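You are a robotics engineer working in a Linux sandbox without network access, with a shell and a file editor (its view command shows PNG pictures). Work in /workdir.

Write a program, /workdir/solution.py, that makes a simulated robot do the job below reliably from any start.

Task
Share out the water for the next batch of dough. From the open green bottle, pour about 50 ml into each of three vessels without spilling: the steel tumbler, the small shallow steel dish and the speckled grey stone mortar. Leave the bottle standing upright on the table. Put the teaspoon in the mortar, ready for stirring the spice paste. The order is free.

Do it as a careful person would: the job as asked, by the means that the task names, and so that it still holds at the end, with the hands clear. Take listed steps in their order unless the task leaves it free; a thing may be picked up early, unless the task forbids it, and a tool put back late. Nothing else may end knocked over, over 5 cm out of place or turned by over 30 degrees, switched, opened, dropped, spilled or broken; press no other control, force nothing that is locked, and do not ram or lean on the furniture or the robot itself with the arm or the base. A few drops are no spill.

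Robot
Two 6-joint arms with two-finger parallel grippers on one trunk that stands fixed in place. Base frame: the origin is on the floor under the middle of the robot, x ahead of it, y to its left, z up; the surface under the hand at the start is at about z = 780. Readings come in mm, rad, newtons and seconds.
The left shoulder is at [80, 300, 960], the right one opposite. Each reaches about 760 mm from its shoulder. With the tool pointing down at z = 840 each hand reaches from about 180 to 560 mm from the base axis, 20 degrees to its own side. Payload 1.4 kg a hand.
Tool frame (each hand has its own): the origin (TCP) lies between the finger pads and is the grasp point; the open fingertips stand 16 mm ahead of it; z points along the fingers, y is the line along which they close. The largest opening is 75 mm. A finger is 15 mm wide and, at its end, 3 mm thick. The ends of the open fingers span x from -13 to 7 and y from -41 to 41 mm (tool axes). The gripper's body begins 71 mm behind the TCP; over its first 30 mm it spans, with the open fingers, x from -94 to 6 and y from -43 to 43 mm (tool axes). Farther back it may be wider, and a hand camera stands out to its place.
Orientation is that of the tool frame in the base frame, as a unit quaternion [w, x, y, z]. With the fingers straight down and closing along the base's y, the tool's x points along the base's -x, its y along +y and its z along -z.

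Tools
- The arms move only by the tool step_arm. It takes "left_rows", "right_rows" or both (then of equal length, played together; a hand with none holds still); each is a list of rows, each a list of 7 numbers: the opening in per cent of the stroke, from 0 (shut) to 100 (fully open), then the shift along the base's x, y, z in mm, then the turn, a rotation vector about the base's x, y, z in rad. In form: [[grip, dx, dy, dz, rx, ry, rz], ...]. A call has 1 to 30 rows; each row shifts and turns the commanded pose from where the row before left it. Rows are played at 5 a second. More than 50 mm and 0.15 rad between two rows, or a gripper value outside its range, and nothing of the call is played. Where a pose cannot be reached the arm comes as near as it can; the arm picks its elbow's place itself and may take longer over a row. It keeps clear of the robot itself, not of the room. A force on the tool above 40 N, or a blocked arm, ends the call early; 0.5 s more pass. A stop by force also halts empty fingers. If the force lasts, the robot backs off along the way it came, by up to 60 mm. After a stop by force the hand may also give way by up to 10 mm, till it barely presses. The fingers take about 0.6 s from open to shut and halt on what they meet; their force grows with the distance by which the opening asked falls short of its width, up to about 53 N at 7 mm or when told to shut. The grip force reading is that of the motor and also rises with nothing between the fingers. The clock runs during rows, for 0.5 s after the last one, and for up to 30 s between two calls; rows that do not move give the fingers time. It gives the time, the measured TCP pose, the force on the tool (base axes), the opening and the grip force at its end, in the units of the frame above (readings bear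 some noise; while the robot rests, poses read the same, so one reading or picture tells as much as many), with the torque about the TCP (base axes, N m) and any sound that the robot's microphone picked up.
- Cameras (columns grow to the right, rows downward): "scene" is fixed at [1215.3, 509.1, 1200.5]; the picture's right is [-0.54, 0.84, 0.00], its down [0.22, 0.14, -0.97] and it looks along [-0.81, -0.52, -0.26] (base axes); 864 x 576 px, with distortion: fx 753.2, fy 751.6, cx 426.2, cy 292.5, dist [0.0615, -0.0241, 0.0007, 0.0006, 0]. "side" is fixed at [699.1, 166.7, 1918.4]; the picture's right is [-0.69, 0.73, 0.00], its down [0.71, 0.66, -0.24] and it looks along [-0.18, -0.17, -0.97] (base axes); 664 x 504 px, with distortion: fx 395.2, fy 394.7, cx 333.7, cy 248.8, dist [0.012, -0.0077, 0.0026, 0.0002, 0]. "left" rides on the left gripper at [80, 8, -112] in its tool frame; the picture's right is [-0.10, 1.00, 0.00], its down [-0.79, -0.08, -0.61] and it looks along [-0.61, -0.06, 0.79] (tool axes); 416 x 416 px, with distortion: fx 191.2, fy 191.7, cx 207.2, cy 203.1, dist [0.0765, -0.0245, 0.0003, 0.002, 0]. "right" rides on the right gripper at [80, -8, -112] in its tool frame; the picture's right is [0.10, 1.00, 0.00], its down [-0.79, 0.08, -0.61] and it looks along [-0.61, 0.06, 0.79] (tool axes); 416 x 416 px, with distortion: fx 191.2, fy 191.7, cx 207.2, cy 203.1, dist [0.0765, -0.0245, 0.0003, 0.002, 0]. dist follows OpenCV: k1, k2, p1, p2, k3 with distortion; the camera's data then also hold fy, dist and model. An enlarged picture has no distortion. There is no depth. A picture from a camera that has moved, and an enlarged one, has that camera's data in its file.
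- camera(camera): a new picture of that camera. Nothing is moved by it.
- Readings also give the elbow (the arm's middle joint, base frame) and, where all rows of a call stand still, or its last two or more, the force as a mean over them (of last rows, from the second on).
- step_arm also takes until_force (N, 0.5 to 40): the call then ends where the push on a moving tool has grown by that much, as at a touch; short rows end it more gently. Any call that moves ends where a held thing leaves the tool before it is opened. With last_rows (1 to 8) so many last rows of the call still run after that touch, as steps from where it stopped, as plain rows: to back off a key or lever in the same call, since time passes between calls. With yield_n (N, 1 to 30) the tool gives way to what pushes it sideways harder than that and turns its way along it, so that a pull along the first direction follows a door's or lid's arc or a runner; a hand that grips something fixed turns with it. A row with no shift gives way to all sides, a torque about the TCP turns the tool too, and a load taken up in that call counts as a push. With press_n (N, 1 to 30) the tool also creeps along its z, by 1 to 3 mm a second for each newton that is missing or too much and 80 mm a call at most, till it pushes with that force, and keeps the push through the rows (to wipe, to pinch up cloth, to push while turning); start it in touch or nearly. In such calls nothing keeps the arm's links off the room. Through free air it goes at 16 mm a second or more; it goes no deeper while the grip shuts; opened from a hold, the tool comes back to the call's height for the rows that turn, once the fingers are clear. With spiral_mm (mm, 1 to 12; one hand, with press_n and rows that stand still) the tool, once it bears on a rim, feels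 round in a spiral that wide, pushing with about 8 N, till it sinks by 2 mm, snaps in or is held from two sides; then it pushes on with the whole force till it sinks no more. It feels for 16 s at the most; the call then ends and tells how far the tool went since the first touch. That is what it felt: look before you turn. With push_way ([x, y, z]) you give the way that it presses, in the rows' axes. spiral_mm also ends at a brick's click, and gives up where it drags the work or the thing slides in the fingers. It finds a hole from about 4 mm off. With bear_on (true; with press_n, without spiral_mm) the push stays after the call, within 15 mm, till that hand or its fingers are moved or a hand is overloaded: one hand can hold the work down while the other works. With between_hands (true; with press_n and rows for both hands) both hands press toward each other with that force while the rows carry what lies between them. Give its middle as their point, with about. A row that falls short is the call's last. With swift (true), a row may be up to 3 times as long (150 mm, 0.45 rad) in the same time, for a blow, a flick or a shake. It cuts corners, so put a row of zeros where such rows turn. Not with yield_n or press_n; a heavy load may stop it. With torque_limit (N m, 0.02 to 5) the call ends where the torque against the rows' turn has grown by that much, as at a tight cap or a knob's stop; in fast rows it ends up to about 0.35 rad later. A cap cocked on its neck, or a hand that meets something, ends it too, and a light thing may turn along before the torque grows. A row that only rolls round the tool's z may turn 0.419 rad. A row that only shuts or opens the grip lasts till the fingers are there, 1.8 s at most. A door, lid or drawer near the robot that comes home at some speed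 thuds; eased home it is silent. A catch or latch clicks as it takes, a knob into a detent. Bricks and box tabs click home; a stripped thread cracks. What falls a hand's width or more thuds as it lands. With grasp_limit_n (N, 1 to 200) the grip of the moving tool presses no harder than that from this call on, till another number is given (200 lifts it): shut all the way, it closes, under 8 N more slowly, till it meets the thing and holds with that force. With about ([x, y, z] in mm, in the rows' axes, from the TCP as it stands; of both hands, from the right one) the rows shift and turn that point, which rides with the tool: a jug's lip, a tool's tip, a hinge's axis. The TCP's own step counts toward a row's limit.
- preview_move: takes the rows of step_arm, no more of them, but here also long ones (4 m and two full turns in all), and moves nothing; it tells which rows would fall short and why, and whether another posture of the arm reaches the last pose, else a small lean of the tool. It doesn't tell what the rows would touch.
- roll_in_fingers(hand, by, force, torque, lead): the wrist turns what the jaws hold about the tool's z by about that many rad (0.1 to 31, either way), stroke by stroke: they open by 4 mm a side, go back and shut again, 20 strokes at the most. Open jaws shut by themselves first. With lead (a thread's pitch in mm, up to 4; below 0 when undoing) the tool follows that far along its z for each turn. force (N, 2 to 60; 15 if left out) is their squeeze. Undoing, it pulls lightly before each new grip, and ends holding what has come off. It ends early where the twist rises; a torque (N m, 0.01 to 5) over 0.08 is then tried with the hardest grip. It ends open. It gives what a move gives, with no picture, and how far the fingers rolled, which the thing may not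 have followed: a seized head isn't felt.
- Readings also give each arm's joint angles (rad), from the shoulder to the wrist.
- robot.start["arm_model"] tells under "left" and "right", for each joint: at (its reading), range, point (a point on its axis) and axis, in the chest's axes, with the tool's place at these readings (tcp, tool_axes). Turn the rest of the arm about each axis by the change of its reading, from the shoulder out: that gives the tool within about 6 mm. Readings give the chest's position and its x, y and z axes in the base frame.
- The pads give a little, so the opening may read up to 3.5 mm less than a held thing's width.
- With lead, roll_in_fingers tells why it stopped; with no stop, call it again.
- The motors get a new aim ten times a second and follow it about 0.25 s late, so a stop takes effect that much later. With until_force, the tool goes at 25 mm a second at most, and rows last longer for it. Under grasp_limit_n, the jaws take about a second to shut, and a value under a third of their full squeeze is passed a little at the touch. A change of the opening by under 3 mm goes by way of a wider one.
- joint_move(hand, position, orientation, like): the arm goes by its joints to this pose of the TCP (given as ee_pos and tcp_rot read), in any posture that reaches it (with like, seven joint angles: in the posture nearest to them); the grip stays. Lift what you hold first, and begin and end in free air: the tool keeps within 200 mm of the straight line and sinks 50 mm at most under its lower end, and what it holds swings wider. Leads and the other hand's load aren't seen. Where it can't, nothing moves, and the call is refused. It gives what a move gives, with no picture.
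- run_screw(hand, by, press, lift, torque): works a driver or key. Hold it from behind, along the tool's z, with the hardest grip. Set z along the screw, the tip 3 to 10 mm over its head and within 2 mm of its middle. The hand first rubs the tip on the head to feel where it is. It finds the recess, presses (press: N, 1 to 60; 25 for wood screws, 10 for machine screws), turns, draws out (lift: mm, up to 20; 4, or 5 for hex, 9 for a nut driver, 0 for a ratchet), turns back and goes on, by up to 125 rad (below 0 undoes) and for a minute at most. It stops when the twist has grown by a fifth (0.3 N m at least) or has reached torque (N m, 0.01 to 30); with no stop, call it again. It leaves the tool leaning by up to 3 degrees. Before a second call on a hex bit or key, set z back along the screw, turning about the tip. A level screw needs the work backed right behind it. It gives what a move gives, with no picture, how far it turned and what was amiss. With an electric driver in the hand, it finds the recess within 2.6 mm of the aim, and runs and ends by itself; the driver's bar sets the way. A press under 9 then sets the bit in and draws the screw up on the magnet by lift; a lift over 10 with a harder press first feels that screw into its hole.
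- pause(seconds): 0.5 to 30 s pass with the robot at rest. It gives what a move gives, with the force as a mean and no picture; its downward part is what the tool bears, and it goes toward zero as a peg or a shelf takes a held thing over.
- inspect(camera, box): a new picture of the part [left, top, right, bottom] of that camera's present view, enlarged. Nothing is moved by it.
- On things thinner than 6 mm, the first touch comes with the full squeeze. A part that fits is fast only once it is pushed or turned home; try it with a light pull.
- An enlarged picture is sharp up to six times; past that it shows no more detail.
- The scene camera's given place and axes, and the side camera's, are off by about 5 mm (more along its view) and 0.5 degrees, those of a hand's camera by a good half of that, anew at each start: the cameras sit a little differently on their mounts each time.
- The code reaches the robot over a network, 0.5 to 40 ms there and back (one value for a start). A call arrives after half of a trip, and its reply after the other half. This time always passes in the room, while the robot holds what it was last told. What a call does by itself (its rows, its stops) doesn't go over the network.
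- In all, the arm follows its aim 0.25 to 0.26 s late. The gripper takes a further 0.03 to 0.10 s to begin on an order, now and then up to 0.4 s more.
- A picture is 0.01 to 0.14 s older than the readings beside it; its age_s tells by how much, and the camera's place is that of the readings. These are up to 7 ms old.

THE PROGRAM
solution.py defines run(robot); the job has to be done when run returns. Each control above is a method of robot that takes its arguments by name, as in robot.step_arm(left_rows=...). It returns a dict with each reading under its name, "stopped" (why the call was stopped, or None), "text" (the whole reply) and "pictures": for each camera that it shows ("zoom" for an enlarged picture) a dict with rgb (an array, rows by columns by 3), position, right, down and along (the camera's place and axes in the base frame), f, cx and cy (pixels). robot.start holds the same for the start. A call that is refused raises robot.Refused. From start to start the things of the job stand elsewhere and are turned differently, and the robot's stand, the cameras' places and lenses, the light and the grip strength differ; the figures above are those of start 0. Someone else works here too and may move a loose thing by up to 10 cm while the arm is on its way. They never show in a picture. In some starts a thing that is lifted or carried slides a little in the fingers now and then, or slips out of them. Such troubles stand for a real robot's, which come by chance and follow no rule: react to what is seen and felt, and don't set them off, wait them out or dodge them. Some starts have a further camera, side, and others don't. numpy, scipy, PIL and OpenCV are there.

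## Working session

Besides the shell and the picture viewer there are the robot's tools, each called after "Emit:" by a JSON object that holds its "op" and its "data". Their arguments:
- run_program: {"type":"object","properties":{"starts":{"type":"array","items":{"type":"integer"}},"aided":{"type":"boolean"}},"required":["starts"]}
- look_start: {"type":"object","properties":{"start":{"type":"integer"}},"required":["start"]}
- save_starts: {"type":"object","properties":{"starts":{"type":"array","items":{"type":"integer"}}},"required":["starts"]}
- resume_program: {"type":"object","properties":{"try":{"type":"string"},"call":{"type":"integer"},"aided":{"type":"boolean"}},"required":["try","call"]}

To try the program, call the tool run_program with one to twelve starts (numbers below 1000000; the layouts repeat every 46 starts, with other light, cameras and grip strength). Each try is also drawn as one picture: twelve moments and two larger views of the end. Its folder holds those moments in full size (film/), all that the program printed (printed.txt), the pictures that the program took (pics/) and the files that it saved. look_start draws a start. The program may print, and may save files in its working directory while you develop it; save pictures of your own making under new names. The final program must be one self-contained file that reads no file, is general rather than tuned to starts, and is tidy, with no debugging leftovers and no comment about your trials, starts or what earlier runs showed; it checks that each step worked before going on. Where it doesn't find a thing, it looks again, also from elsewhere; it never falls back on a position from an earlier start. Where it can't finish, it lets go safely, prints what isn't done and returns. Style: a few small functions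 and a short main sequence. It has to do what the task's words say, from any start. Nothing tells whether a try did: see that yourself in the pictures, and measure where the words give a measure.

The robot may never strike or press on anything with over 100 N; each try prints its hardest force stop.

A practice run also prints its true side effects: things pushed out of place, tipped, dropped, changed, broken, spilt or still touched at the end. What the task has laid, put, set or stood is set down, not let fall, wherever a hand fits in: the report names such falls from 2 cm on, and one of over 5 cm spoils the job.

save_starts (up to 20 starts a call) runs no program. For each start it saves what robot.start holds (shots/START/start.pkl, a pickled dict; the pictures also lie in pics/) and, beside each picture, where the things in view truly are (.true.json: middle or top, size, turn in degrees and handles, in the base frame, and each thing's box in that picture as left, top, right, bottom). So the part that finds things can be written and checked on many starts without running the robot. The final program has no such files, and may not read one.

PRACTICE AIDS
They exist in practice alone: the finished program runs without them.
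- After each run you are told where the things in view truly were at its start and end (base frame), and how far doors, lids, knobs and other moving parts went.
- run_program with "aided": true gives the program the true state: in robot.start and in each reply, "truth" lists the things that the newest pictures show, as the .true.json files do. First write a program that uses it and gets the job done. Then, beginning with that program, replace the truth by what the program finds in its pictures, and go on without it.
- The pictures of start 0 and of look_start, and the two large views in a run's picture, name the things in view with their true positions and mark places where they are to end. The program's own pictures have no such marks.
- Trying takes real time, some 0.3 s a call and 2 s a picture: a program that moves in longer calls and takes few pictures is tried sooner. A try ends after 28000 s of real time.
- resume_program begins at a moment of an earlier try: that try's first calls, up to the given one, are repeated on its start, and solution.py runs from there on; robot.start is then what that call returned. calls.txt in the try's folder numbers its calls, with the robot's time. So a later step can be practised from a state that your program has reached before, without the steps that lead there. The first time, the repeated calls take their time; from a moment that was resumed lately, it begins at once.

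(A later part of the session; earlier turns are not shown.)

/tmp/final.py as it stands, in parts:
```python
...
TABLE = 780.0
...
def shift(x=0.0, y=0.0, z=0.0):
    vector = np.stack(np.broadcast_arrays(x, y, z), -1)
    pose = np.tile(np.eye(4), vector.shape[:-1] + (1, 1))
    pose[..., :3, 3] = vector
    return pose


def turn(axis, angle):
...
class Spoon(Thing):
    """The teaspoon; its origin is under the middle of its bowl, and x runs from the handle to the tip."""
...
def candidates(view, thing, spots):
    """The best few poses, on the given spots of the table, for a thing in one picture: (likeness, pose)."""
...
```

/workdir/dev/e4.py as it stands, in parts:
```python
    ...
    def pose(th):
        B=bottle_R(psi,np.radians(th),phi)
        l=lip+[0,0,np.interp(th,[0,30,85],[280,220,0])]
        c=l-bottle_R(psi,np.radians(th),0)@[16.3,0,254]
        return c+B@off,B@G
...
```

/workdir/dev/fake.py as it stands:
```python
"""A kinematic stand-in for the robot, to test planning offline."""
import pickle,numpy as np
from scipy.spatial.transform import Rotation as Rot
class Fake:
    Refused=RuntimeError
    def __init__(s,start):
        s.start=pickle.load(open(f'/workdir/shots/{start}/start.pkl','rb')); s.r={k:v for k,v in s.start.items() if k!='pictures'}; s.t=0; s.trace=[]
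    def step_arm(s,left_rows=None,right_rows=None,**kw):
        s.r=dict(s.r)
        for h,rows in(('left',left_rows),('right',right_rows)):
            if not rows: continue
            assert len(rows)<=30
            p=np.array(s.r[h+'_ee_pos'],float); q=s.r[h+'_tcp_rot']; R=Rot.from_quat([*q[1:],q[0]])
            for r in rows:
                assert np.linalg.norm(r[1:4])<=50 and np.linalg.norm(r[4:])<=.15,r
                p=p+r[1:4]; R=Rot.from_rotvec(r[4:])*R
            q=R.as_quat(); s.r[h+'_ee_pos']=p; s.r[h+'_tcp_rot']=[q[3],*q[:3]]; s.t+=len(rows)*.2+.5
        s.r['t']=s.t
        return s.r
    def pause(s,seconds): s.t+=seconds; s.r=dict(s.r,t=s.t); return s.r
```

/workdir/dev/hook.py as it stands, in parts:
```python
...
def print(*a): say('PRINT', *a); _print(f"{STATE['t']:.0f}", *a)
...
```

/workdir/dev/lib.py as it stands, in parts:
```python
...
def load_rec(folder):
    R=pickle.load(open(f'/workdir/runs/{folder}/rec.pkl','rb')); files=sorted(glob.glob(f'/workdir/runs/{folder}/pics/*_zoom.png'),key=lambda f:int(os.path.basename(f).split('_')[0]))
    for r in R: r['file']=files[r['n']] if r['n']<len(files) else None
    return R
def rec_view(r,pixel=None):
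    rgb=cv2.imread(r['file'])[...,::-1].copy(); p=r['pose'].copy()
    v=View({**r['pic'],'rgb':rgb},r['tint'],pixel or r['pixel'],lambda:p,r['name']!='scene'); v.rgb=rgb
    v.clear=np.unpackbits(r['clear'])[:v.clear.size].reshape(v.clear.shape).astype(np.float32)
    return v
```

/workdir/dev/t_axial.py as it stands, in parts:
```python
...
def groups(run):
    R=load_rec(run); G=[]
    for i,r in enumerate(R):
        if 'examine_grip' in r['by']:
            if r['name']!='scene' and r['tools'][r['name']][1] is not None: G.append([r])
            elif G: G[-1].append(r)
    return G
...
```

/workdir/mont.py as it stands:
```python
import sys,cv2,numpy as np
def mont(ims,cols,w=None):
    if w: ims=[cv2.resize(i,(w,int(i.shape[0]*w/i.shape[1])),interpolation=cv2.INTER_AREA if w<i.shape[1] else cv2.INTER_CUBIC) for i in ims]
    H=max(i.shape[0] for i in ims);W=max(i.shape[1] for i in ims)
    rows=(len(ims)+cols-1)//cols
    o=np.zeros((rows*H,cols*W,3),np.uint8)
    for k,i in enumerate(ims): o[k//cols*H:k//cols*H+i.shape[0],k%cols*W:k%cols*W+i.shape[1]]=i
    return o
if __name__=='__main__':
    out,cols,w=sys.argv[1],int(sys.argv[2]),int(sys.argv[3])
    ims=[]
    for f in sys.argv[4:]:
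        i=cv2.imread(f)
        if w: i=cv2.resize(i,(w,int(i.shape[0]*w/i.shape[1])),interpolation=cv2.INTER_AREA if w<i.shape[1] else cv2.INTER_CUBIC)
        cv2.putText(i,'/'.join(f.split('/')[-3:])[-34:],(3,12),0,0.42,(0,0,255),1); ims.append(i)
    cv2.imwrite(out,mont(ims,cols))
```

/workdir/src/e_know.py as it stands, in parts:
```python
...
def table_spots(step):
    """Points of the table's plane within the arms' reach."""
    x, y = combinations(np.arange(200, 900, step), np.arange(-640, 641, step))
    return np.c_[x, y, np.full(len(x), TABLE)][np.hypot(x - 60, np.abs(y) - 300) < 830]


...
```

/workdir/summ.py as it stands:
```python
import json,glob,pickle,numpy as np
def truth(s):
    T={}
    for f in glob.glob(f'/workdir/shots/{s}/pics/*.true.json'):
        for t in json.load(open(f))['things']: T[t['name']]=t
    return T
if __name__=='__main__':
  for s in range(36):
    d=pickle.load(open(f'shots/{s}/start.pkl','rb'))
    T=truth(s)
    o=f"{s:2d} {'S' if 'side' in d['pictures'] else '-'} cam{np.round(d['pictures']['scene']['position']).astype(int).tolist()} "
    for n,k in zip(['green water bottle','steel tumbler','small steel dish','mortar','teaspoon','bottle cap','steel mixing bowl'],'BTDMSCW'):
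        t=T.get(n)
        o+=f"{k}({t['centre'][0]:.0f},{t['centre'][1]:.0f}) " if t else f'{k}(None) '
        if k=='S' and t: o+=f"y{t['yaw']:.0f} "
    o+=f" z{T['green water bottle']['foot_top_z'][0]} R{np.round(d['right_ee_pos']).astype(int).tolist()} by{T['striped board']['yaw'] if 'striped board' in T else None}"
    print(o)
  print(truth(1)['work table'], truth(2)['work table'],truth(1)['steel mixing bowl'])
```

```bash
cd /workdir; grep "look_down\|seek\|PRINT" runs/025_start94/log.txt | head -40 | cut -c1-200; cat dev/t_show.py; cat dev/lib.py; ls dev
```

```text
57   look_down [ 340. -350.  780.] 160 votes before None
61   look_down [ 340. -120.  780.] 160 votes before 0.03522557433659006
69   look_down [340. 120. 780.] 160 votes before 0.02603996656883113
72   look_down [499.3 327.1 787.8] 70 votes before 0.07625961563883077
76   look_down [340. 350. 780.] 160 votes before 0.10137403484755575
79   look_down [572.2 502.4 787.8] 70 votes before 0.4573863430635499
79 seek spoon [567.3 500.7 787. ] tilt 0.0 yaw 43 votes 0.94 true [677.0, -366.0, 787.0] yaw -135.0 tilt 0 z [780.0, 794.0]
498   look_down [601.9 532.5 780. ] 160 votes before 0.9352394525459616
500   look_down [587.4 519.7 787.8] 70 votes before 0.21593093916841455
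510   look_down [ 340. -350.  780.] 160 votes before 0.4986103213768763
513   look_down [ 387.7 -218.5  787.8] 70 votes before 0.08151392934946157
516   look_down [ 340. -120.  780.] 160 votes before 0.08151392934946157
523   look_down [340. 120. 780.] 160 votes before 0.03276924710956281
526   look_down [340. 350. 780.] 160 votes before 0.05161784888039515
530   look_down [560.4 487.3 787.8] 70 votes before 0.3282475420789455
530 seek spoon [557.9 488.9 787. ] tilt 0.0 yaw 40 votes 0.76 true [677.0, -366.0, 787.0] yaw -135.0 tilt 0 z [780.0, 794.0]
530 PRINT spoon: no hand can get at the spoon
542   look_down [593.8 519.3 780. ] 160 votes before 0.7578840316084781
544   look_down [559.9 487.7 787.8] 70 votes before 0.3281086536199346
544 seek spoon [559.3 489.5 787. ] tilt 0.0 yaw 40 votes 0.75 true [677.0, -366.0, 787.0] yaw -135.0 tilt 0 z [780.0, 794.0]
544 PRINT spoon: no hand can get at the spoon
557   look_down [595.2 519.9 780. ] 160 votes before 0.7515132863273752
560   look_down [559.9 487.7 787.8] 70 votes before 0.33559650937952284
560 seek spoon [559.3 489.5 787. ] tilt 0.0 yaw 40 votes 0.75 true [677.0, -366.0, 787.0] yaw -135.0 tilt 0 z [780.0, 794.0]
560 PRINT spoon: no hand can get at the spoon
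579   look_down [595.1 519.9 780. ] 160 votes before 0.7521959403436986
582   look_down [601.9 284.4 787.8] 70 votes before 0.3316455717861767
592   look_down [ 340. -350.  780.] 160 votes before 0.354803125050802
595   look_down [ 340. -120.  780.] 160 votes before 0.03112137571409001
598   look_down [ 526.8 -340.2  787.8] 70 votes before 0.4238534109256339
607   look_down [340. 120. 780.] 160 votes before 0.42385430520718426
610   look_down [340. 350. 780.] 160 votes before 0.04455439180696298
613   look_down [572.6 498.9 787.8] 70 votes before 0.4518537446392652
613 seek spoon [566.3 497.  787. ] tilt 0.0 yaw 42 votes 0.93 true [677.0, -366.0, 787.0] yaw -135.0 tilt 0 z [780.0, 794.0]
613 PRINT spoon: no hand can get at the spoon
670   look_down [601.  528.6 780. ] 160 votes before 0.9322142436872354
672   look_down [562.4 487.7 787.8] 70 votes before 0.338961719059997
672 seek spoon [560.4 491.1 787. ] tilt 0.0 yaw 41 votes 0.76 true [677.0, -366.0, 787.0] yaw -135.0 tilt 0 z [780.0, 794.0]
672 PRINT spoon: no hand can get at the spoon
685   look_down [596.  521.7 780. ] 160 votes before 0.7606624199924206
from lib import *
run,t0,t1=sys.argv[1],float(sys.argv[2]),float(sys.argv[3]); T=make_things(); ims=[]
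for r in load_rec(run):
    if t0<=r['t']<=t1:
        v=rec_view(r); ts=[]
        for n,p in r['things'].items():
            held=[(tool@(b if n=='bottle' else s)) for tool,b,s in r['tools'].values() if n in('bottle','spoon') and (b if n=='bottle' else s) is not None]
            if held or p is not None: t=copy(T[n]); t.pose=held[0] if held else p; ts.append(t)
        im=draw(v,(v.rgb*(0.6+0.4*v.clear[...,None])).astype(np.uint8),ts); k=480/max(im.shape[:2]); im=cv2.resize(im,None,fx=k,fy=k,interpolation=cv2.INTER_AREA)
        im=np.pad(im,((0,480-im.shape[0]),(0,480-im.shape[1]),(0,0))); cv2.putText(im,f"{r['t']:.0f} {r['name']} {r['by'][-2]}",(5,15),0,.5,(255,255,255)); ims.append(im)
ims+=[ims[0]*0]*(-len(ims)%3)
cv2.imwrite('/workdir/v/'+(sys.argv[4] if len(sys.argv)>4 else 'm')+'.png',np.vstack([np.hstack(ims[k:k+3]) for k in range(0,len(ims),3)]))
import os; os.environ['OPENBLAS_NUM_THREADS']='1'; os.environ.setdefault('MALLOC_TRIM_THRESHOLD_','1000000000')
import sys,glob,pickle,time; sys.path.insert(0,'/workdir/dev'); sys.path.insert(0,'/workdir')
import ctypes; ctypes.CDLL('libc.so.6').mallopt(-1,2**30); ctypes.CDLL('libc.so.6').mallopt(-3,2**25)
from mont import mont
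from summ import truth
for f in sorted(glob.glob('/workdir/src/[a-'+os.environ.get('UPTO','z')+']_*.py')): exec(compile(open(f).read(),f,'exec'))
np.set_printoptions(precision=2,suppress=True,linewidth=200)
NAMES={'bottle':'green water bottle','tumbler':'steel tumbler','dish':'small steel dish','mortar':'mortar','spoon':'teaspoon'}
def true_poses(s):
    T=truth(s); return {k:shift(*T[n]['centre'][:2],TABLE)@(turn('z',T[n]['yaw'])@shift(47) if k=='spoon' else np.eye(4)) for k,n in NAMES.items()}
def draw(v,rgb,things,k=1):
    im=cv2.resize(rgb[...,::-1],None,fx=k,fy=k,interpolation=cv2.INTER_CUBIC)
    for t in things:
        _,px,nr,sh=t.outline(v,t.pose)
        for q in px[sh]:
            if np.abs(q).max()<5000: cv2.circle(im,tuple(np.rint((q+.5)*k-.5).astype(int).tolist()),1,(0,0,255),-1)
    return im
from fake import Fake
def load_rec(folder):
    R=pickle.load(open(f'/workdir/runs/{folder}/rec.pkl','rb')); files=sorted(glob.glob(f'/workdir/runs/{folder}/pics/*_zoom.png'),key=lambda f:int(os.path.basename(f).split('_')[0]))
    for r in R: r['file']=files[r['n']] if r['n']<len(files) else None
    return R
def rec_view(r,pixel=None):
    rgb=cv2.imread(r['file'])[...,::-1].copy(); p=r['pose'].copy()
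    v=View({**r['pic'],'rgb':rgb},r['tint'],pixel or r['pixel'],lambda:p,r['name']!='scene'); v.rgb=rgb
    v.clear=np.unpackbits(r['clear'])[:v.clear.size].reshape(v.clear.shape).astype(np.float32)
    return v
dbg1.py
e1.py
e2.py
e3.py
e4.py
e5.py
e6.py
e7.py
e8.py
e9.py
ed.py
fake.py
fitted.pkl
grid.py
hook.py
kin.py
lib.py
opt_survey.py
probe.py
replay.py
showmaps.py
showsv.py
stub.py
t_aim.py
t_axial.py
t_axial2.py
t_cal0.py
t_cal1.py
t_cal2.py
t_clut.py
t_creep.py
t_dbg.py
t_disc.py
t_dose.py
t_dose2.py
t_dose3.py
t_dry.py
t_err.py
t_err2.py
t_exam.py
t_fill.py
t_fitall.py
t_flow.py
t_gauge.py
t_geom.py
t_goes.py
t_gpics.py
t_hand.py
t_held.py
t_inm.py
t_inm2.py
t_inm3.py
t_level0.py
t_level1.py
t_loc.py
t_look.py
t_mask.py
t_mort.py
t_mount.py
t_moved.py
t_own.py
t_own2.py
t_plan.py
t_rect.py
t_shape.py
t_show.py
t_sim.py
t_sp1.py
t_sp2.py
t_spoon.py
t_sv.py
t_sv2.py
t_tint.py
t_tips.py
t_tips2.py
t_watch.py
truecams.pkl
util.py
```

View /workdir/runs/025_start94/film.png

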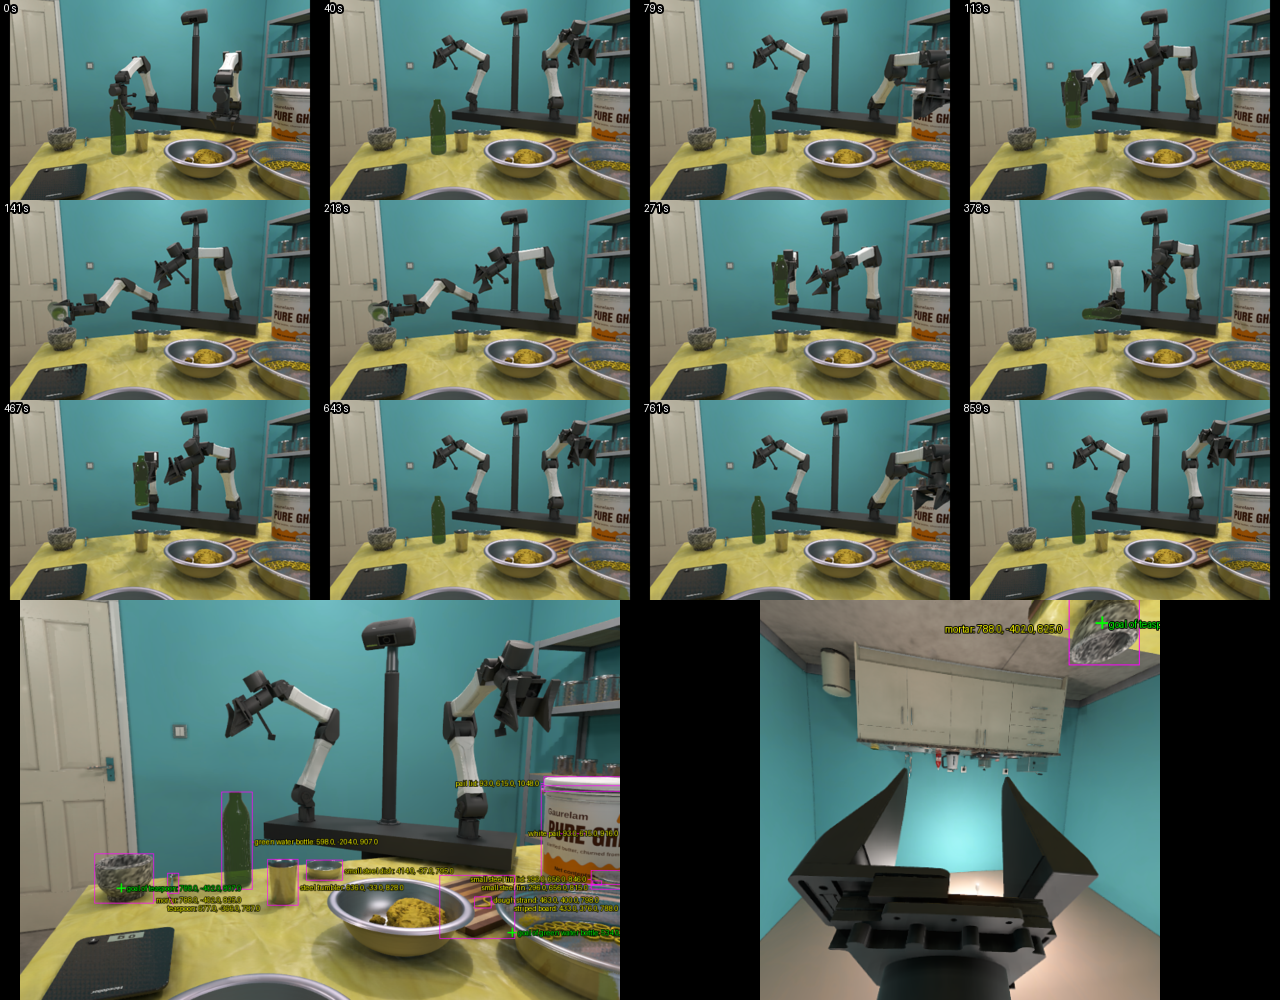

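```bash
cd /workdir; python3 dev/t_show.py 025_start94 74 80; cp runs/025_start94/map.png v/map94.png
```

```text
(no output)
```

View /workdir/v/m.png

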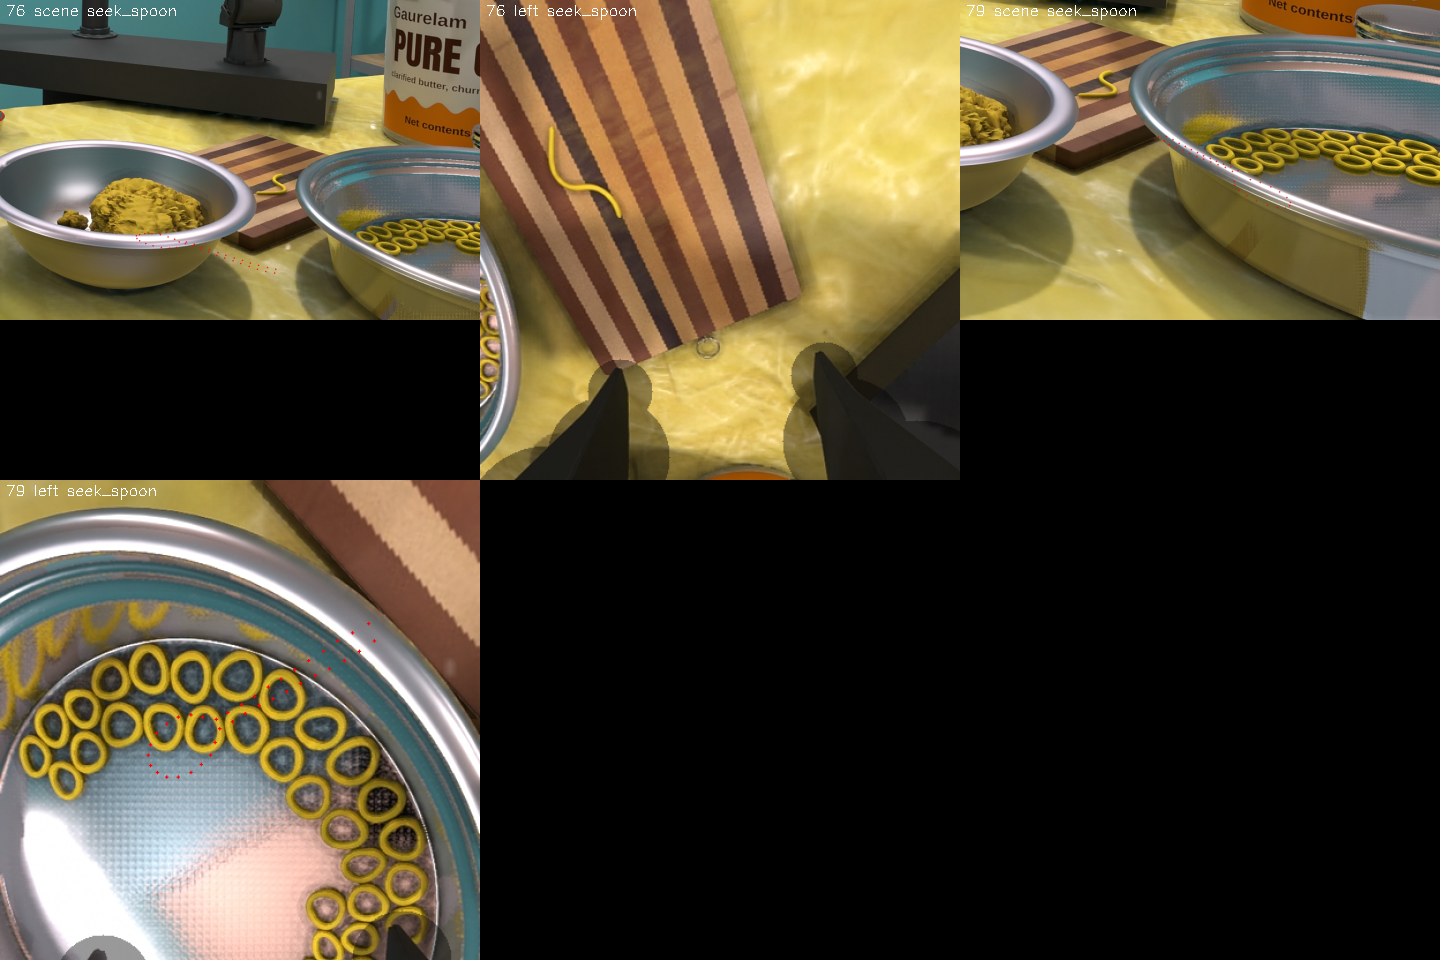

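View /workdir/v/map94.png

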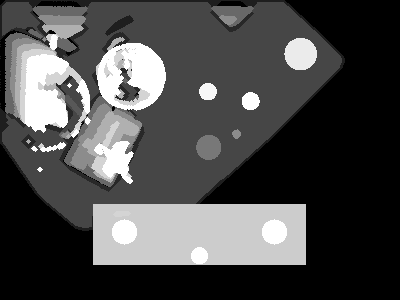

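```bash
cd /workdir; cat > dev/t_seek.py <<'E'
from lib import *
sp=Spoon(); spots=table_spots(6); out=[]
for run in sorted(os.listdir('/workdir/runs')):
    if run[:3] not in sys.argv[1:] or not os.path.exists(f'/workdir/runs/{run}/rec.pkl'): continue
    line=[]
    for r in load_rec(run):
        if 'seek_spoon' in r['by'] and r['name']!='scene' and r['file']:
            t=r['truth'].get('teaspoon')
            if not t: continue
            tp=shift(*t['centre'][:2],TABLE)@turn('z',t['yaw'])@shift(47)
            v=rec_view(r); f=candidates(v,sp,spots)
            good=[s for s,p in f if norm(p[:3,3]-tp[:3,3])<25 and p[:3,0]@tp[:3,0]>.9]; bad=[s for s,p in f if norm(p[:3,3]-tp[:3,3])>=25]
            close=v.pose[2,3]<1130
            line.append(f"{'c' if close else 'p'}{max(good,default=0)*100:.0f}/{max(bad,default=0)*100:.0f}")
    print(run,*line,flush=True)
E
cd dev; timeout 570 python3 t_seek.py 025 024
```

```text
024_start60 p89/16 c94/0
024_start67 p88/20 c92/0
024_start70 p90/17 c91/30
024_start71 p0/40 c0/0 p96/35 c99/0
024_start72 p90/50 c0/95
024_start74 p84/21 c86/0
024_start76 p90/40 c87/0
024_start77 p89/20 c95/41
024_start78 p93/0 c96/48
024_start79 p90/19 c87/0
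024_start80 p0/29 c0/0 p0/16 c84/0
024_start81 p77/17 c96/0
025_start101 p88/30 c90/0 p94/30 c98/19
025_start109 p0/0 p0/0 c94/0 p96/0 c97/0
025_start110 p83/35 c91/41 p92/23 c91/41
025_start111 p0/0 c89/47 p90/47 c90/47
025_start115 p90/39 c93/0 p90/0 c97/0 p56/41 c59/0 p0/28 c0/30 p38/31 c0/34
025_start123 p90/22 c93/42 p89/38 c87/43 p88/41 c89/46 c0/20 c0/0 p0/0 p0/0 p0/0 c0/0 p0/0 c0/19 p0/0 c0/31 p0/19 c0/17 p0/31 p0/0 p0/0 c0/26
025_start78 p93/0 c94/46 p90/27 c94/41
025_start92 p89/18 c92/0 c93/23 c93/0
025_start93 p87/16 c89/45 c87/48 c91/0
025_start94 p0/0 c0/16 p0/25 c0/19 p0/27 c0/0 p0/48 c0/0 p0/0 c0/0 p0/0 p0/25 p0/0 c0/0 p0/35 c0/0 c0/40 c0/0 c0/56 c0/0 p0/0 p0/66 c0/0 p0/19 p0/29 c0/0 p0/33 c0/0 p0/40 c0/0 c0/24 c0/0 p0/0 c0/0 p0/0 p0/0 p0/0 p0/59 c0/0 p0/23 p0/0 c0/0 p0/24 c0/20 p0/0 p0/31 c0/0 p0/20 p0/0 c0/0
025_start96 p90/19 c94/0 p90/18 c90/0
025_start99 c91/31 c96/38 p93/22 c96/38 p87/17 c93/41
```

```bash
cd /workdir; grep "look_down\|seek\|PRINT\|lift_spoon\|in mortar\|examine.*spoon" runs/025_start115/log.txt | cut -c1-220
```

```text
58   look_down [ 340. -350.  780.] 160 votes before None
61   look_down [ 289.1 -310.1  787.8] 70 votes before 1.4394447128196974
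61 seek spoon [ 290.3 -316.5  787. ] tilt 0.0 yaw 77 votes 2.95 true [309.0, -311.0, 787.0] yaw 77.0 tilt 0 z [780.0, 794.0]
552   look_down [ 300.8 -270.7  780. ] 160 votes before 2.9487372125701308
554   look_down [ 294.  -317.8  787.8] 70 votes before 1.4523168895318426
554 seek spoon [ 293.4 -318.8  787. ] tilt 0.0 yaw 78 votes 3.05 true [309.0, -311.0, 787.0] yaw 77.0 tilt 0 z [780.0, 794.0]
566 examine 2.9 spoon [ 293.3 -315.8  787. ] tilt 0.0 yaw 78 votes 1.39 true [309.0, -311.0, 787.0] yaw 77.0 tilt 0 z [780.0, 794.0] off [-0.4  0.5  0.2  2.8  1.3 -0.2]
567 examine 71.4 spoon [ 360.1 -314.6  787. ] tilt 0.0 yaw 72 votes 0.89 true [385.0, -306.0, 787.0] yaw 69.0 tilt 13 z [777.0, 798.0] off [-0.4  0.5  0.3  3.   1.5 -0.3]
567 PRINT spoon: the spoon has been moved
578   look_down [ 374.9 -270.   780. ] 160 votes before 0.8911706262421809
581   look_down [ 367.3 -308.4  787.8] 70 votes before 0.35358579006869795
581 seek spoon [ 366.7 -313.3  787. ] tilt 0.0 yaw 70 votes 0.74 true [385.0, -306.0, 787.0] yaw 69.0 tilt 13 z [777.0, 798.0]
587 examine 2.4 spoon [ 369.6 -313.1  787. ] tilt 0.0 yaw 70 votes 0.58 true [385.0, -306.0, 787.0] yaw 69.0 tilt 13 z [777.0, 798.0] off [-0.4  0.5  0.2  2.7  1.5 -0.2]
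589 examine 1.1 spoon [ 369.9 -312.1  787. ] tilt 0.0 yaw 70 votes 0.48 true [385.0, -306.0, 787.0] yaw 69.0 tilt 13 z [777.0, 798.0] off [-0.4  0.5  0.2  2.6  1.4 -0.1]
601 PRINT spoon: the spoon is not in the fingers
612   look_down [ 385.8 -267.8  780. ] 160 votes before 0.480208180597354
614   look_down [ 381.7 -306.7  787.8] 70 votes before 0.2710399176912466
616   look_down [ 340. -350.  780.] 160 votes before 0.5338268859903591
618   look_down [ 381.8 -311.   787.8] 70 votes before 0.4608957691680667
618 seek spoon [ 377.2 -314.2  787. ] tilt 0.0 yaw 59 votes 0.71 true [395.0, -305.0, 787.0] yaw 61.0 tilt 0 z [780.0, 794.0]
625 examine 4.3 spoon [ 379.4 -310.7  787. ] tilt 0.0 yaw 60 votes 0.34 true [395.0, -305.0, 787.0] yaw 61.0 tilt 0 z [780.0, 794.0] off [-0.4  0.5  0.2  2.7  1.2  0. ]
627 examine 1.9 spoon [ 378.6 -312.4  787. ] tilt 0.0 yaw 60 votes 0.35 true [395.0, -305.0, 787.0] yaw 61.0 tilt 0 z [780.0, 794.0] off [-0.4  0.5  0.2  2.7  1.2  0.1]
639 lift_spoon right 39
660 in mortar True true [454.0, -352.0, 857.0] yaw 89.0 tilt 51 z [798.0, 916.0] true [452.0, -314.0, 825.0] yaw -57.0 tilt 0 z [780.0, 870.0]
670 PRINT real 2260 p c LrN Lr 181 m 158 m 140 m 132 tx Lr t 103 t 87 t 80 d 47 d 35 d 32 p c p c p c p c Sr in=True
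```

```bash
cd /workdir; python3 dev/t_show.py 025_start115 577 628
```

```text
(no output)
```

View /workdir/v/m.png

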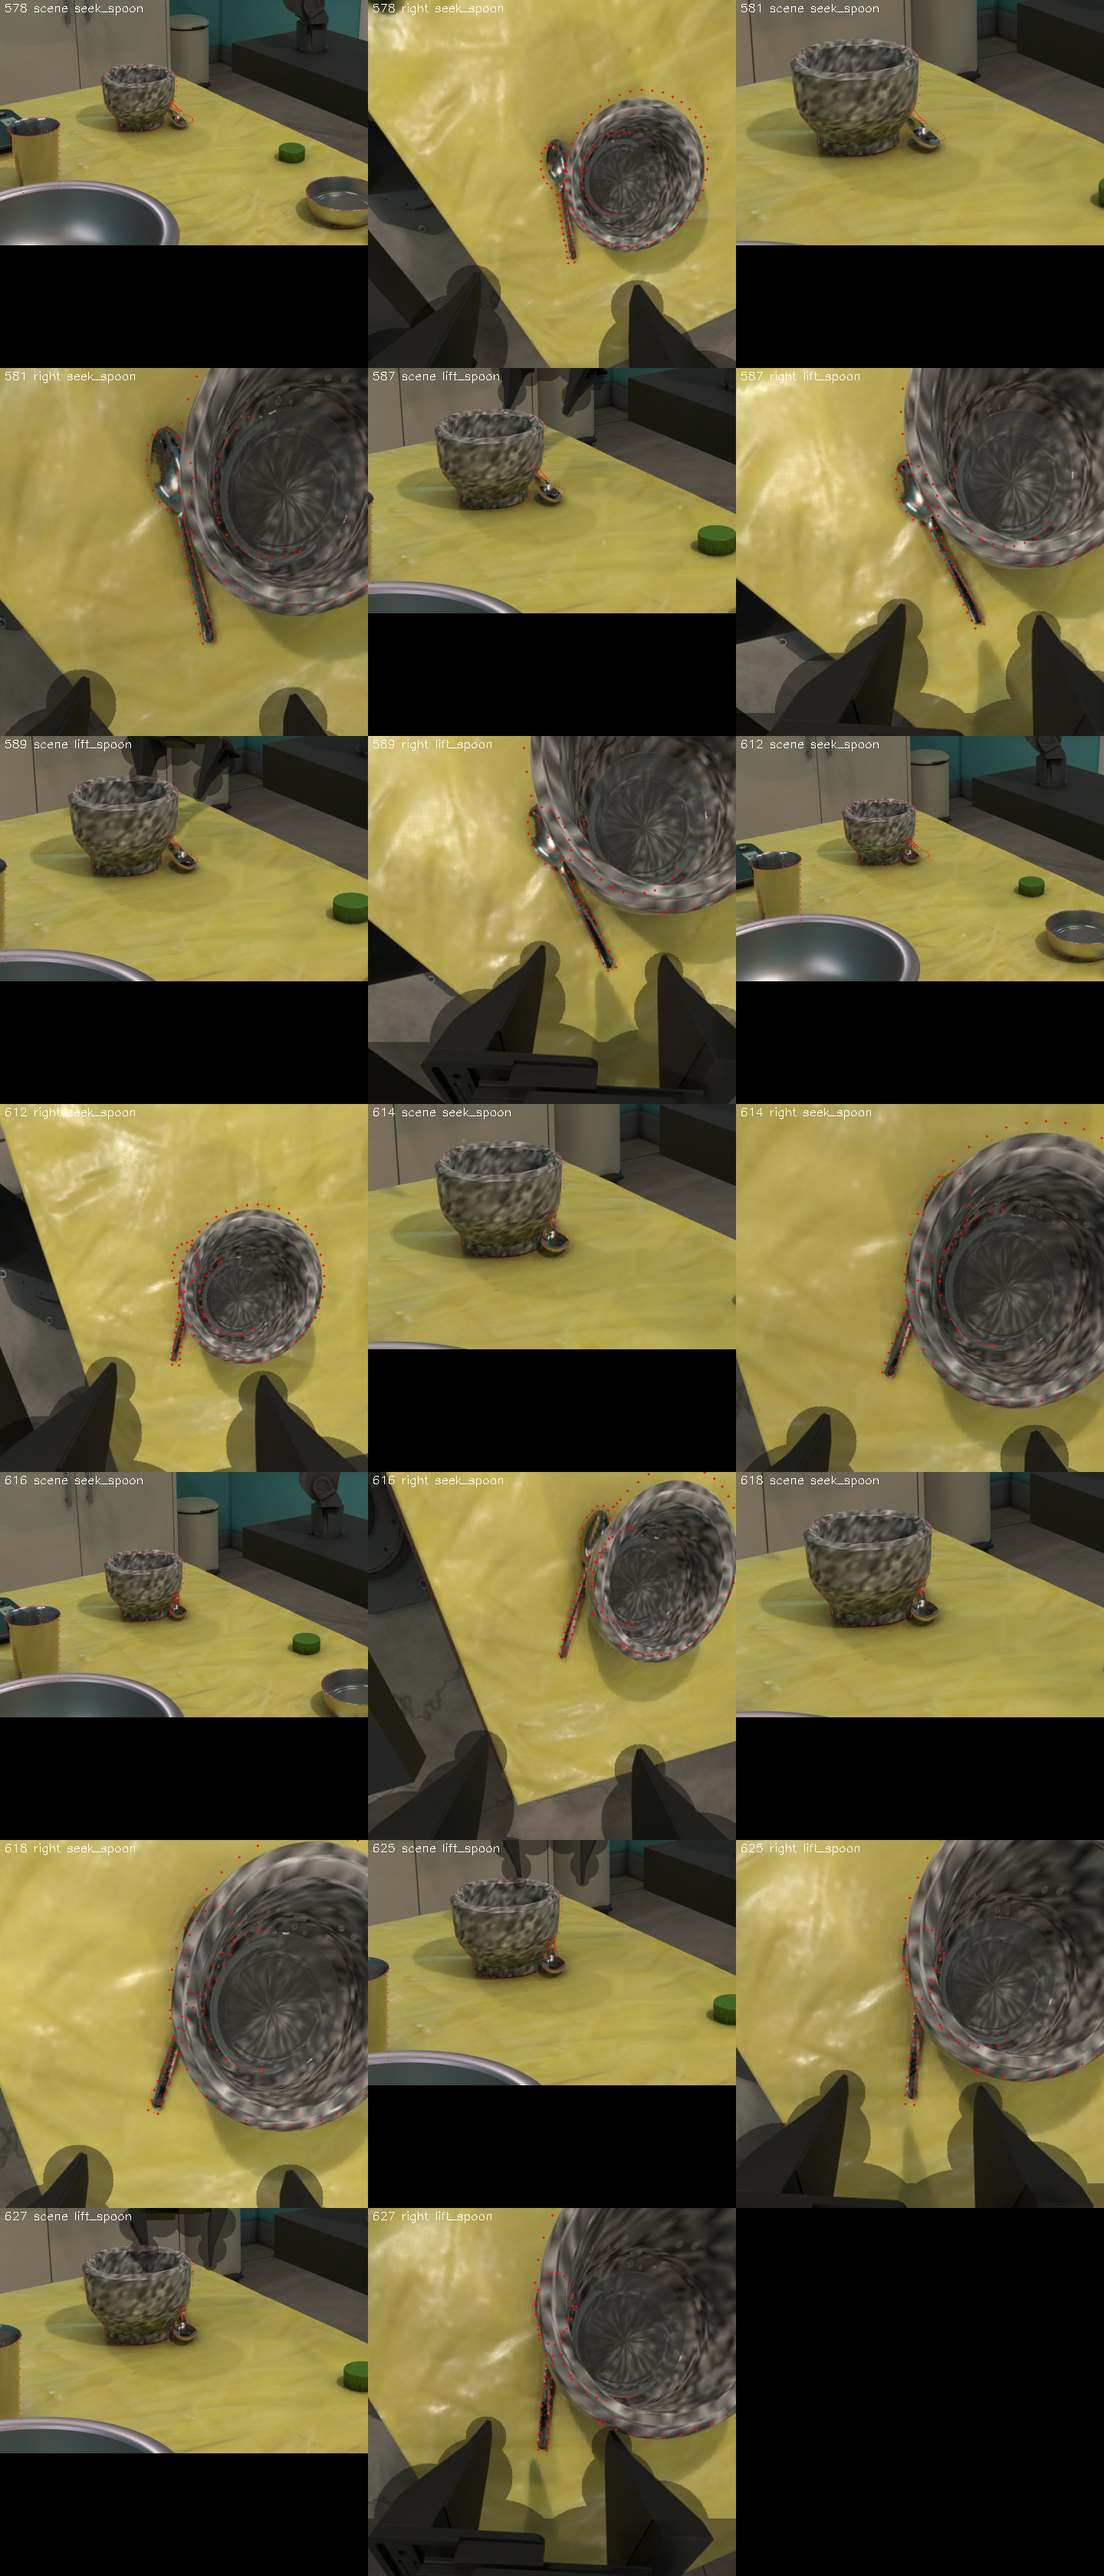

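```bash
cd /workdir; ls runs | wc -l; grep -h -c "lift_spoon" runs/0{1,2}*/log.txt | paste -sd+ | bc; grep "PRINT spoon" runs/01[5-9]*/log.txt runs/02*/log.txt | grep -v "no hand can" | sed 's/runs.//; s/.log.txt//' | cut -c1-150
```

```text
137
015_start14:344 PRINT spoon: the mortar has been moved
015_start3:391 PRINT spoon: the right arm was stopped (stopped in row 6 (right hand): the held thing left the tool; the commanded pose is now the meas
015_start3:408 PRINT spoon: the spoon has been moved
015_start3:450 PRINT spoon: the mortar has been moved
015_start3:459 PRINT spoon: the spoon has shifted in the fingers
017_start26:828 PRINT spoon: the fingers missed the spoon
017_start26:864 PRINT spoon: the fingers missed the spoon
017_start26:900 PRINT spoon: the fingers missed the spoon
017_start26:937 PRINT spoon: the fingers missed the spoon
017_start26:1019 PRINT spoon: the fingers missed the spoon
017_start27:573 PRINT spoon: the fingers missed the spoon
017_start27:587 PRINT spoon: the spoon has been moved
021_start25:481 PRINT spoon: the spoon has been moved
022_start49:414 PRINT spoon: the spoon has shifted in the fingers
022_start53:542 PRINT spoon: the right arm was stopped (stopped in row 6 (right hand): the held thing left the tool; the commanded pose is now the mea
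022_start56:609 PRINT spoon: the right arm was stopped (stopped in row 6 (right hand): the held thing left the tool; the commanded pose is now the mea
022_start59:532 PRINT spoon: the spoon is not in the fingers
022_start59:545 PRINT spoon: the spoon has been moved
022_start59:584 PRINT spoon: the spoon has shifted in the fingers
022_start59:599 PRINT spoon: the spoon has shifted in the fingers
022_start65:642 PRINT spoon: the spoon is not to be seen in the mortar
023_start57:519 PRINT spoon: the right arm was stopped (stopped in row 6 (right hand): the held thing left the tool; the commanded pose is now the mea
023_start60:572 PRINT spoon: the spoon has been moved
023_start60:606 PRINT spoon: the right arm was stopped (stopped in row 1 (right hand): the held thing left the tool; the commanded pose is now the mea
023_start60:677 PRINT spoon: the spoon is not in the fingers
023_start67:544 PRINT spoon: the spoon is not to be seen in the mortar
023_start67:679 PRINT spoon: cannot find the spoon
023_start67:810 PRINT spoon: cannot find the spoon
023_start67:976 PRINT spoon: cannot find the spoon
023_start67:1171 PRINT spoon: cannot find the spoon
023_start67:1304 PRINT spoon: cannot find the spoon
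023_start67:1450 PRINT spoon: cannot find the spoon
023_start67:1632 PRINT spoon: cannot find the spoon
023_start67:1776 PRINT spoon: cannot find the spoon
023_start67:1941 PRINT spoon: cannot find the spoon
023_start69:712 PRINT spoon: the right arm was stopped (stopped in row 6 (right hand): the held thing left the tool; the commanded pose is now the mea
023_start74:652 PRINT spoon: the right arm was stopped (stopped in row 1 (right hand): the held thing left the tool; the commanded pose is now the mea
023_start74:773 PRINT spoon: cannot find the spoon
023_start74:908 PRINT spoon: cannot find the spoon
023_start74:1052 PRINT spoon: cannot find the spoon
023_start74:1247 PRINT spoon: cannot find the spoon
023_start74:1381 PRINT spoon: cannot find the spoon
023_start74:1516 PRINT spoon: cannot find the spoon
023_start74:1701 PRINT spoon: cannot find the spoon
023_start74:1830 PRINT spoon: cannot find the spoon
023_start74:1955 PRINT spoon: cannot find the spoon
024_start78:424 PRINT spoon: the spoon has been moved
024_start79:554 PRINT spoon: the right arm was stopped (stopped in row 8 (right hand): the held thing left the tool; the commanded pose is now the mea
025_start101:461 PRINT spoon: the spoon has shifted in the fingers
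025_start115:567 PRINT spoon: the spoon has been moved
025_start115:601 PRINT spoon: the spoon is not in the fingers
025_start123:427 PRINT spoon: the spoon has been moved
025_start123:468 PRINT spoon: the left arm was stopped (stopped in row 16 (right hand): the held thing left the tool; the commanded pose is now the me
025_start93:467 PRINT spoon: the spoon has shifted in the fingers
025_start99:487 PRINT spoon: the right arm was stopped (stopped in row 1 (right hand): the force on the tool passed its limit at 40 N (the readings arbash: bc: command not found
```

```bash
cd /workdir; python3 - <<'E'
import glob,re
for f in sorted(glob.glob('runs/02[2-5]*/log.txt')):
    L=open(f).read().split('\n'); seq=[]
    for l in L:
        m=re.match(r'\d+\s+z ([\d.]+) lag ([-\d.]+) push ([-\d.]+)',l)
        if m: seq.append(tuple(map(float,m.groups())))
        else:
            if len(seq)>2 and seq[0][0]<820: print(f[5:16],' '.join(f"{z:.0f}/{lag:.0f}/{p:.0f}" for z,lag,p in seq), '|', ' '.join(l.split()[1:5]))
            seq=[]
E
```

```text
022_start49 801/2/3 798/5/5 798/8/6 | jaws r 0 1.8
022_start50 798/-1/2 795/2/5 795/4/8 794/7/10 | jaws r 0 7.9
022_start52 798/-1/2 796/2/5 796/5/8 795/8/12 | jaws r 0 7.9
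022_start53 802/1/2 796/2/1 795/4/7 795/6/11 | jaws r 0 7.1
022_start53 800/-1/2 796/2/8 796/5/12 796/8/17 | jaws r 0 7.0
022_start55 801/2/2 796/3/2 794/4/3 794/6/4 | jaws r 0 5.2
022_start55 801/1/3 797/4/2 796/6/2 | jaws r 40.0 30.6
022_start55 799/-1/2 793/-1/4 793/2/7 793/5/10 793/8/13 | jaws r 0 7.8
022_start56 801/1/1 796/3/3 796/6/5 796/8/7 | jaws r 0 8.1
022_start56 800/1/2 795/2/3 795/5/3 795/8/8 | jaws r 0 7.8
022_start58 800/1/2 797/4/7 797/7/12 | jaws r 0 6.4
022_start59 802/1/2 796/1/2 792/1/2 792/3/6 791/6/11 791/9/17 | jaws r 0 0.0
022_start59 798/0/2 793/1/6 793/4/11 793/7/17 | jaws r 0 2.2
022_start63 799/-1/1 795/0/2 794/3/4 794/6/4 794/8/7 | jaws r 0 7.7
022_start64 799/-0/2 795/1/3 794/4/6 794/7/9 | jaws r 0 7.4
022_start64 800/0/3 795/2/5 795/4/6 795/7/7 | jaws r 40.0 30.6
022_start64 800/1/1 796/3/2 796/6/5 796/8/6 | jaws r 0 7.8
022_start65 801/1/2 796/1/4 795/4/6 795/6/8 | jaws r 0 7.3
022_start68 802/1/2 796/1/3 794/2/3 794/5/6 794/8/8 | jaws r 0 7.9
023_start54 800/-0/2 795/1/3 795/4/5 795/7/8 | jaws r 0 7.9
023_start57 801/1/2 796/1/3 796/4/5 796/7/8 | jaws r 0 7.6
023_start57 799/-2/1 796/2/5 796/5/7 796/8/11 | jaws r 0 7.5
023_start60 800/1/2 795/2/2 795/4/5 794/7/5 | jaws r 0 7.8
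023_start60 801/1/2 794/1/2 794/4/4 794/7/4 | jaws r 0 7.7
023_start60 801/1/1 795/2/2 795/4/3 794/7/4 | jaws r 0 7.8
023_start61 800/0/2 797/4/6 797/7/4 | jaws r 0 8.0
023_start62 800/1/2 796/2/4 796/5/6 795/8/7 | jaws r 0 8.0
023_start66 802/2/1 797/2/2 796/5/3 796/8/4 | jaws r 0 6.3
023_start67 801/0/2 795/1/4 795/3/4 795/6/6 | jaws r 0 7.9
023_start69 800/0/0 794/1/4 794/4/6 794/6/10 | jaws r 0 8.2
023_start69 799/-0/2 795/1/4 794/4/6 794/7/10 | jaws r 0 8.0
023_start70 801/0/2 795/0/2 793/2/4 793/4/9 793/7/13 | jaws r 0 8.0
023_start73 800/0/2 797/4/5 797/7/8 | jaws r 0 8.2
023_start74 799/0/2 795/2/4 795/4/6 794/7/8 | jaws r 0 7.2
023_start75 802/3/3 796/3/1 795/5/6 795/8/10 | jaws r 0 7.9
024_start60 801/1/2 795/2/5 795/4/5 794/7/4 | jaws r 0 7.9
024_start67 802/2/3 797/2/2 796/4/4 795/6/6 | jaws r 0 7.6
024_start70 800/-0/1 794/-0/2 794/2/5 793/5/8 793/8/12 | jaws r 0 8.2
024_start71 802/1/3 797/2/5 797/5/6 797/8/10 | jaws r 0 7.5
024_start72 801/0/1 795/0/3 794/3/5 794/6/8 794/8/10 | jaws r 0 8.0
024_start74 800/0/2 795/2/6 795/5/7 794/7/9 | jaws r 0 7.1
024_start74 800/0/2 794/1/4 794/4/5 794/6/8 | jaws r 40.0 30.2
024_start74 800/0/2 794/1/3 794/4/4 794/6/7 | jaws r 0 8.2
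024_start76 801/1/2 796/2/3 795/4/6 794/7/8 | jaws r 0 8.0
024_start77 799/-0/1 795/2/4 795/5/6 795/8/8 | jaws r 0 8.0
024_start79 802/1/2 796/1/3 794/3/5 794/5/9 794/8/14 | jaws r 0 7.5
024_start79 802/1/1 795/0/1 794/3/7 794/6/11 794/8/13 | jaws r 0 7.7
024_start80 804/3/2 798/3/1 796/4/3 796/7/4 795/10/5 | jaws r 0 8.3
024_start81 799/-0/2 795/2/5 795/4/6 794/7/9 | jaws r 0 8.1
025_start10 801/0/2 794/-1/2 793/2/3 793/4/5 793/7/7 | jaws r 0 1.8
025_start10 801/2/2 795/2/3 794/4/4 794/7/6 | jaws r 0 8.2
025_start11 801/0/2 796/2/6 796/4/14 796/7/19 | jaws r 0 7.6
025_start11 804/3/1 799/4/2 796/5/4 796/7/7 | jaws r 0 7.7
025_start11 797/-0/2 794/2/5 793/5/9 793/7/12 | jaws r 0 0.3
025_start11 798/0/3 794/2/5 794/5/6 793/8/8 | jaws r 0 8.1
025_start12 799/-0/3 794/1/3 794/4/6 794/6/9 | jaws r 0 8.0
025_start78 799/-0/2 798/4/6 797/7/8 | jaws r 0 8.0
025_start92 798/-1/2 796/3/4 796/6/5 | jaws r 0 8.0
025_start93 800/-0/2 794/-0/2 794/2/5 794/5/8 794/8/9 | jaws r 0 2.1
025_start96 799/-0/2 794/1/2 794/4/6 794/6/10 | jaws r 0 8.5
025_start99 801/-0/2 794/-0/2 794/2/6 794/5/14 794/8/19 | PRINT spoon: the right
025_start99 801/-0/2 795/0/2 794/3/8 794/5/14 794/8/21 | jaws r 0 7.3
```

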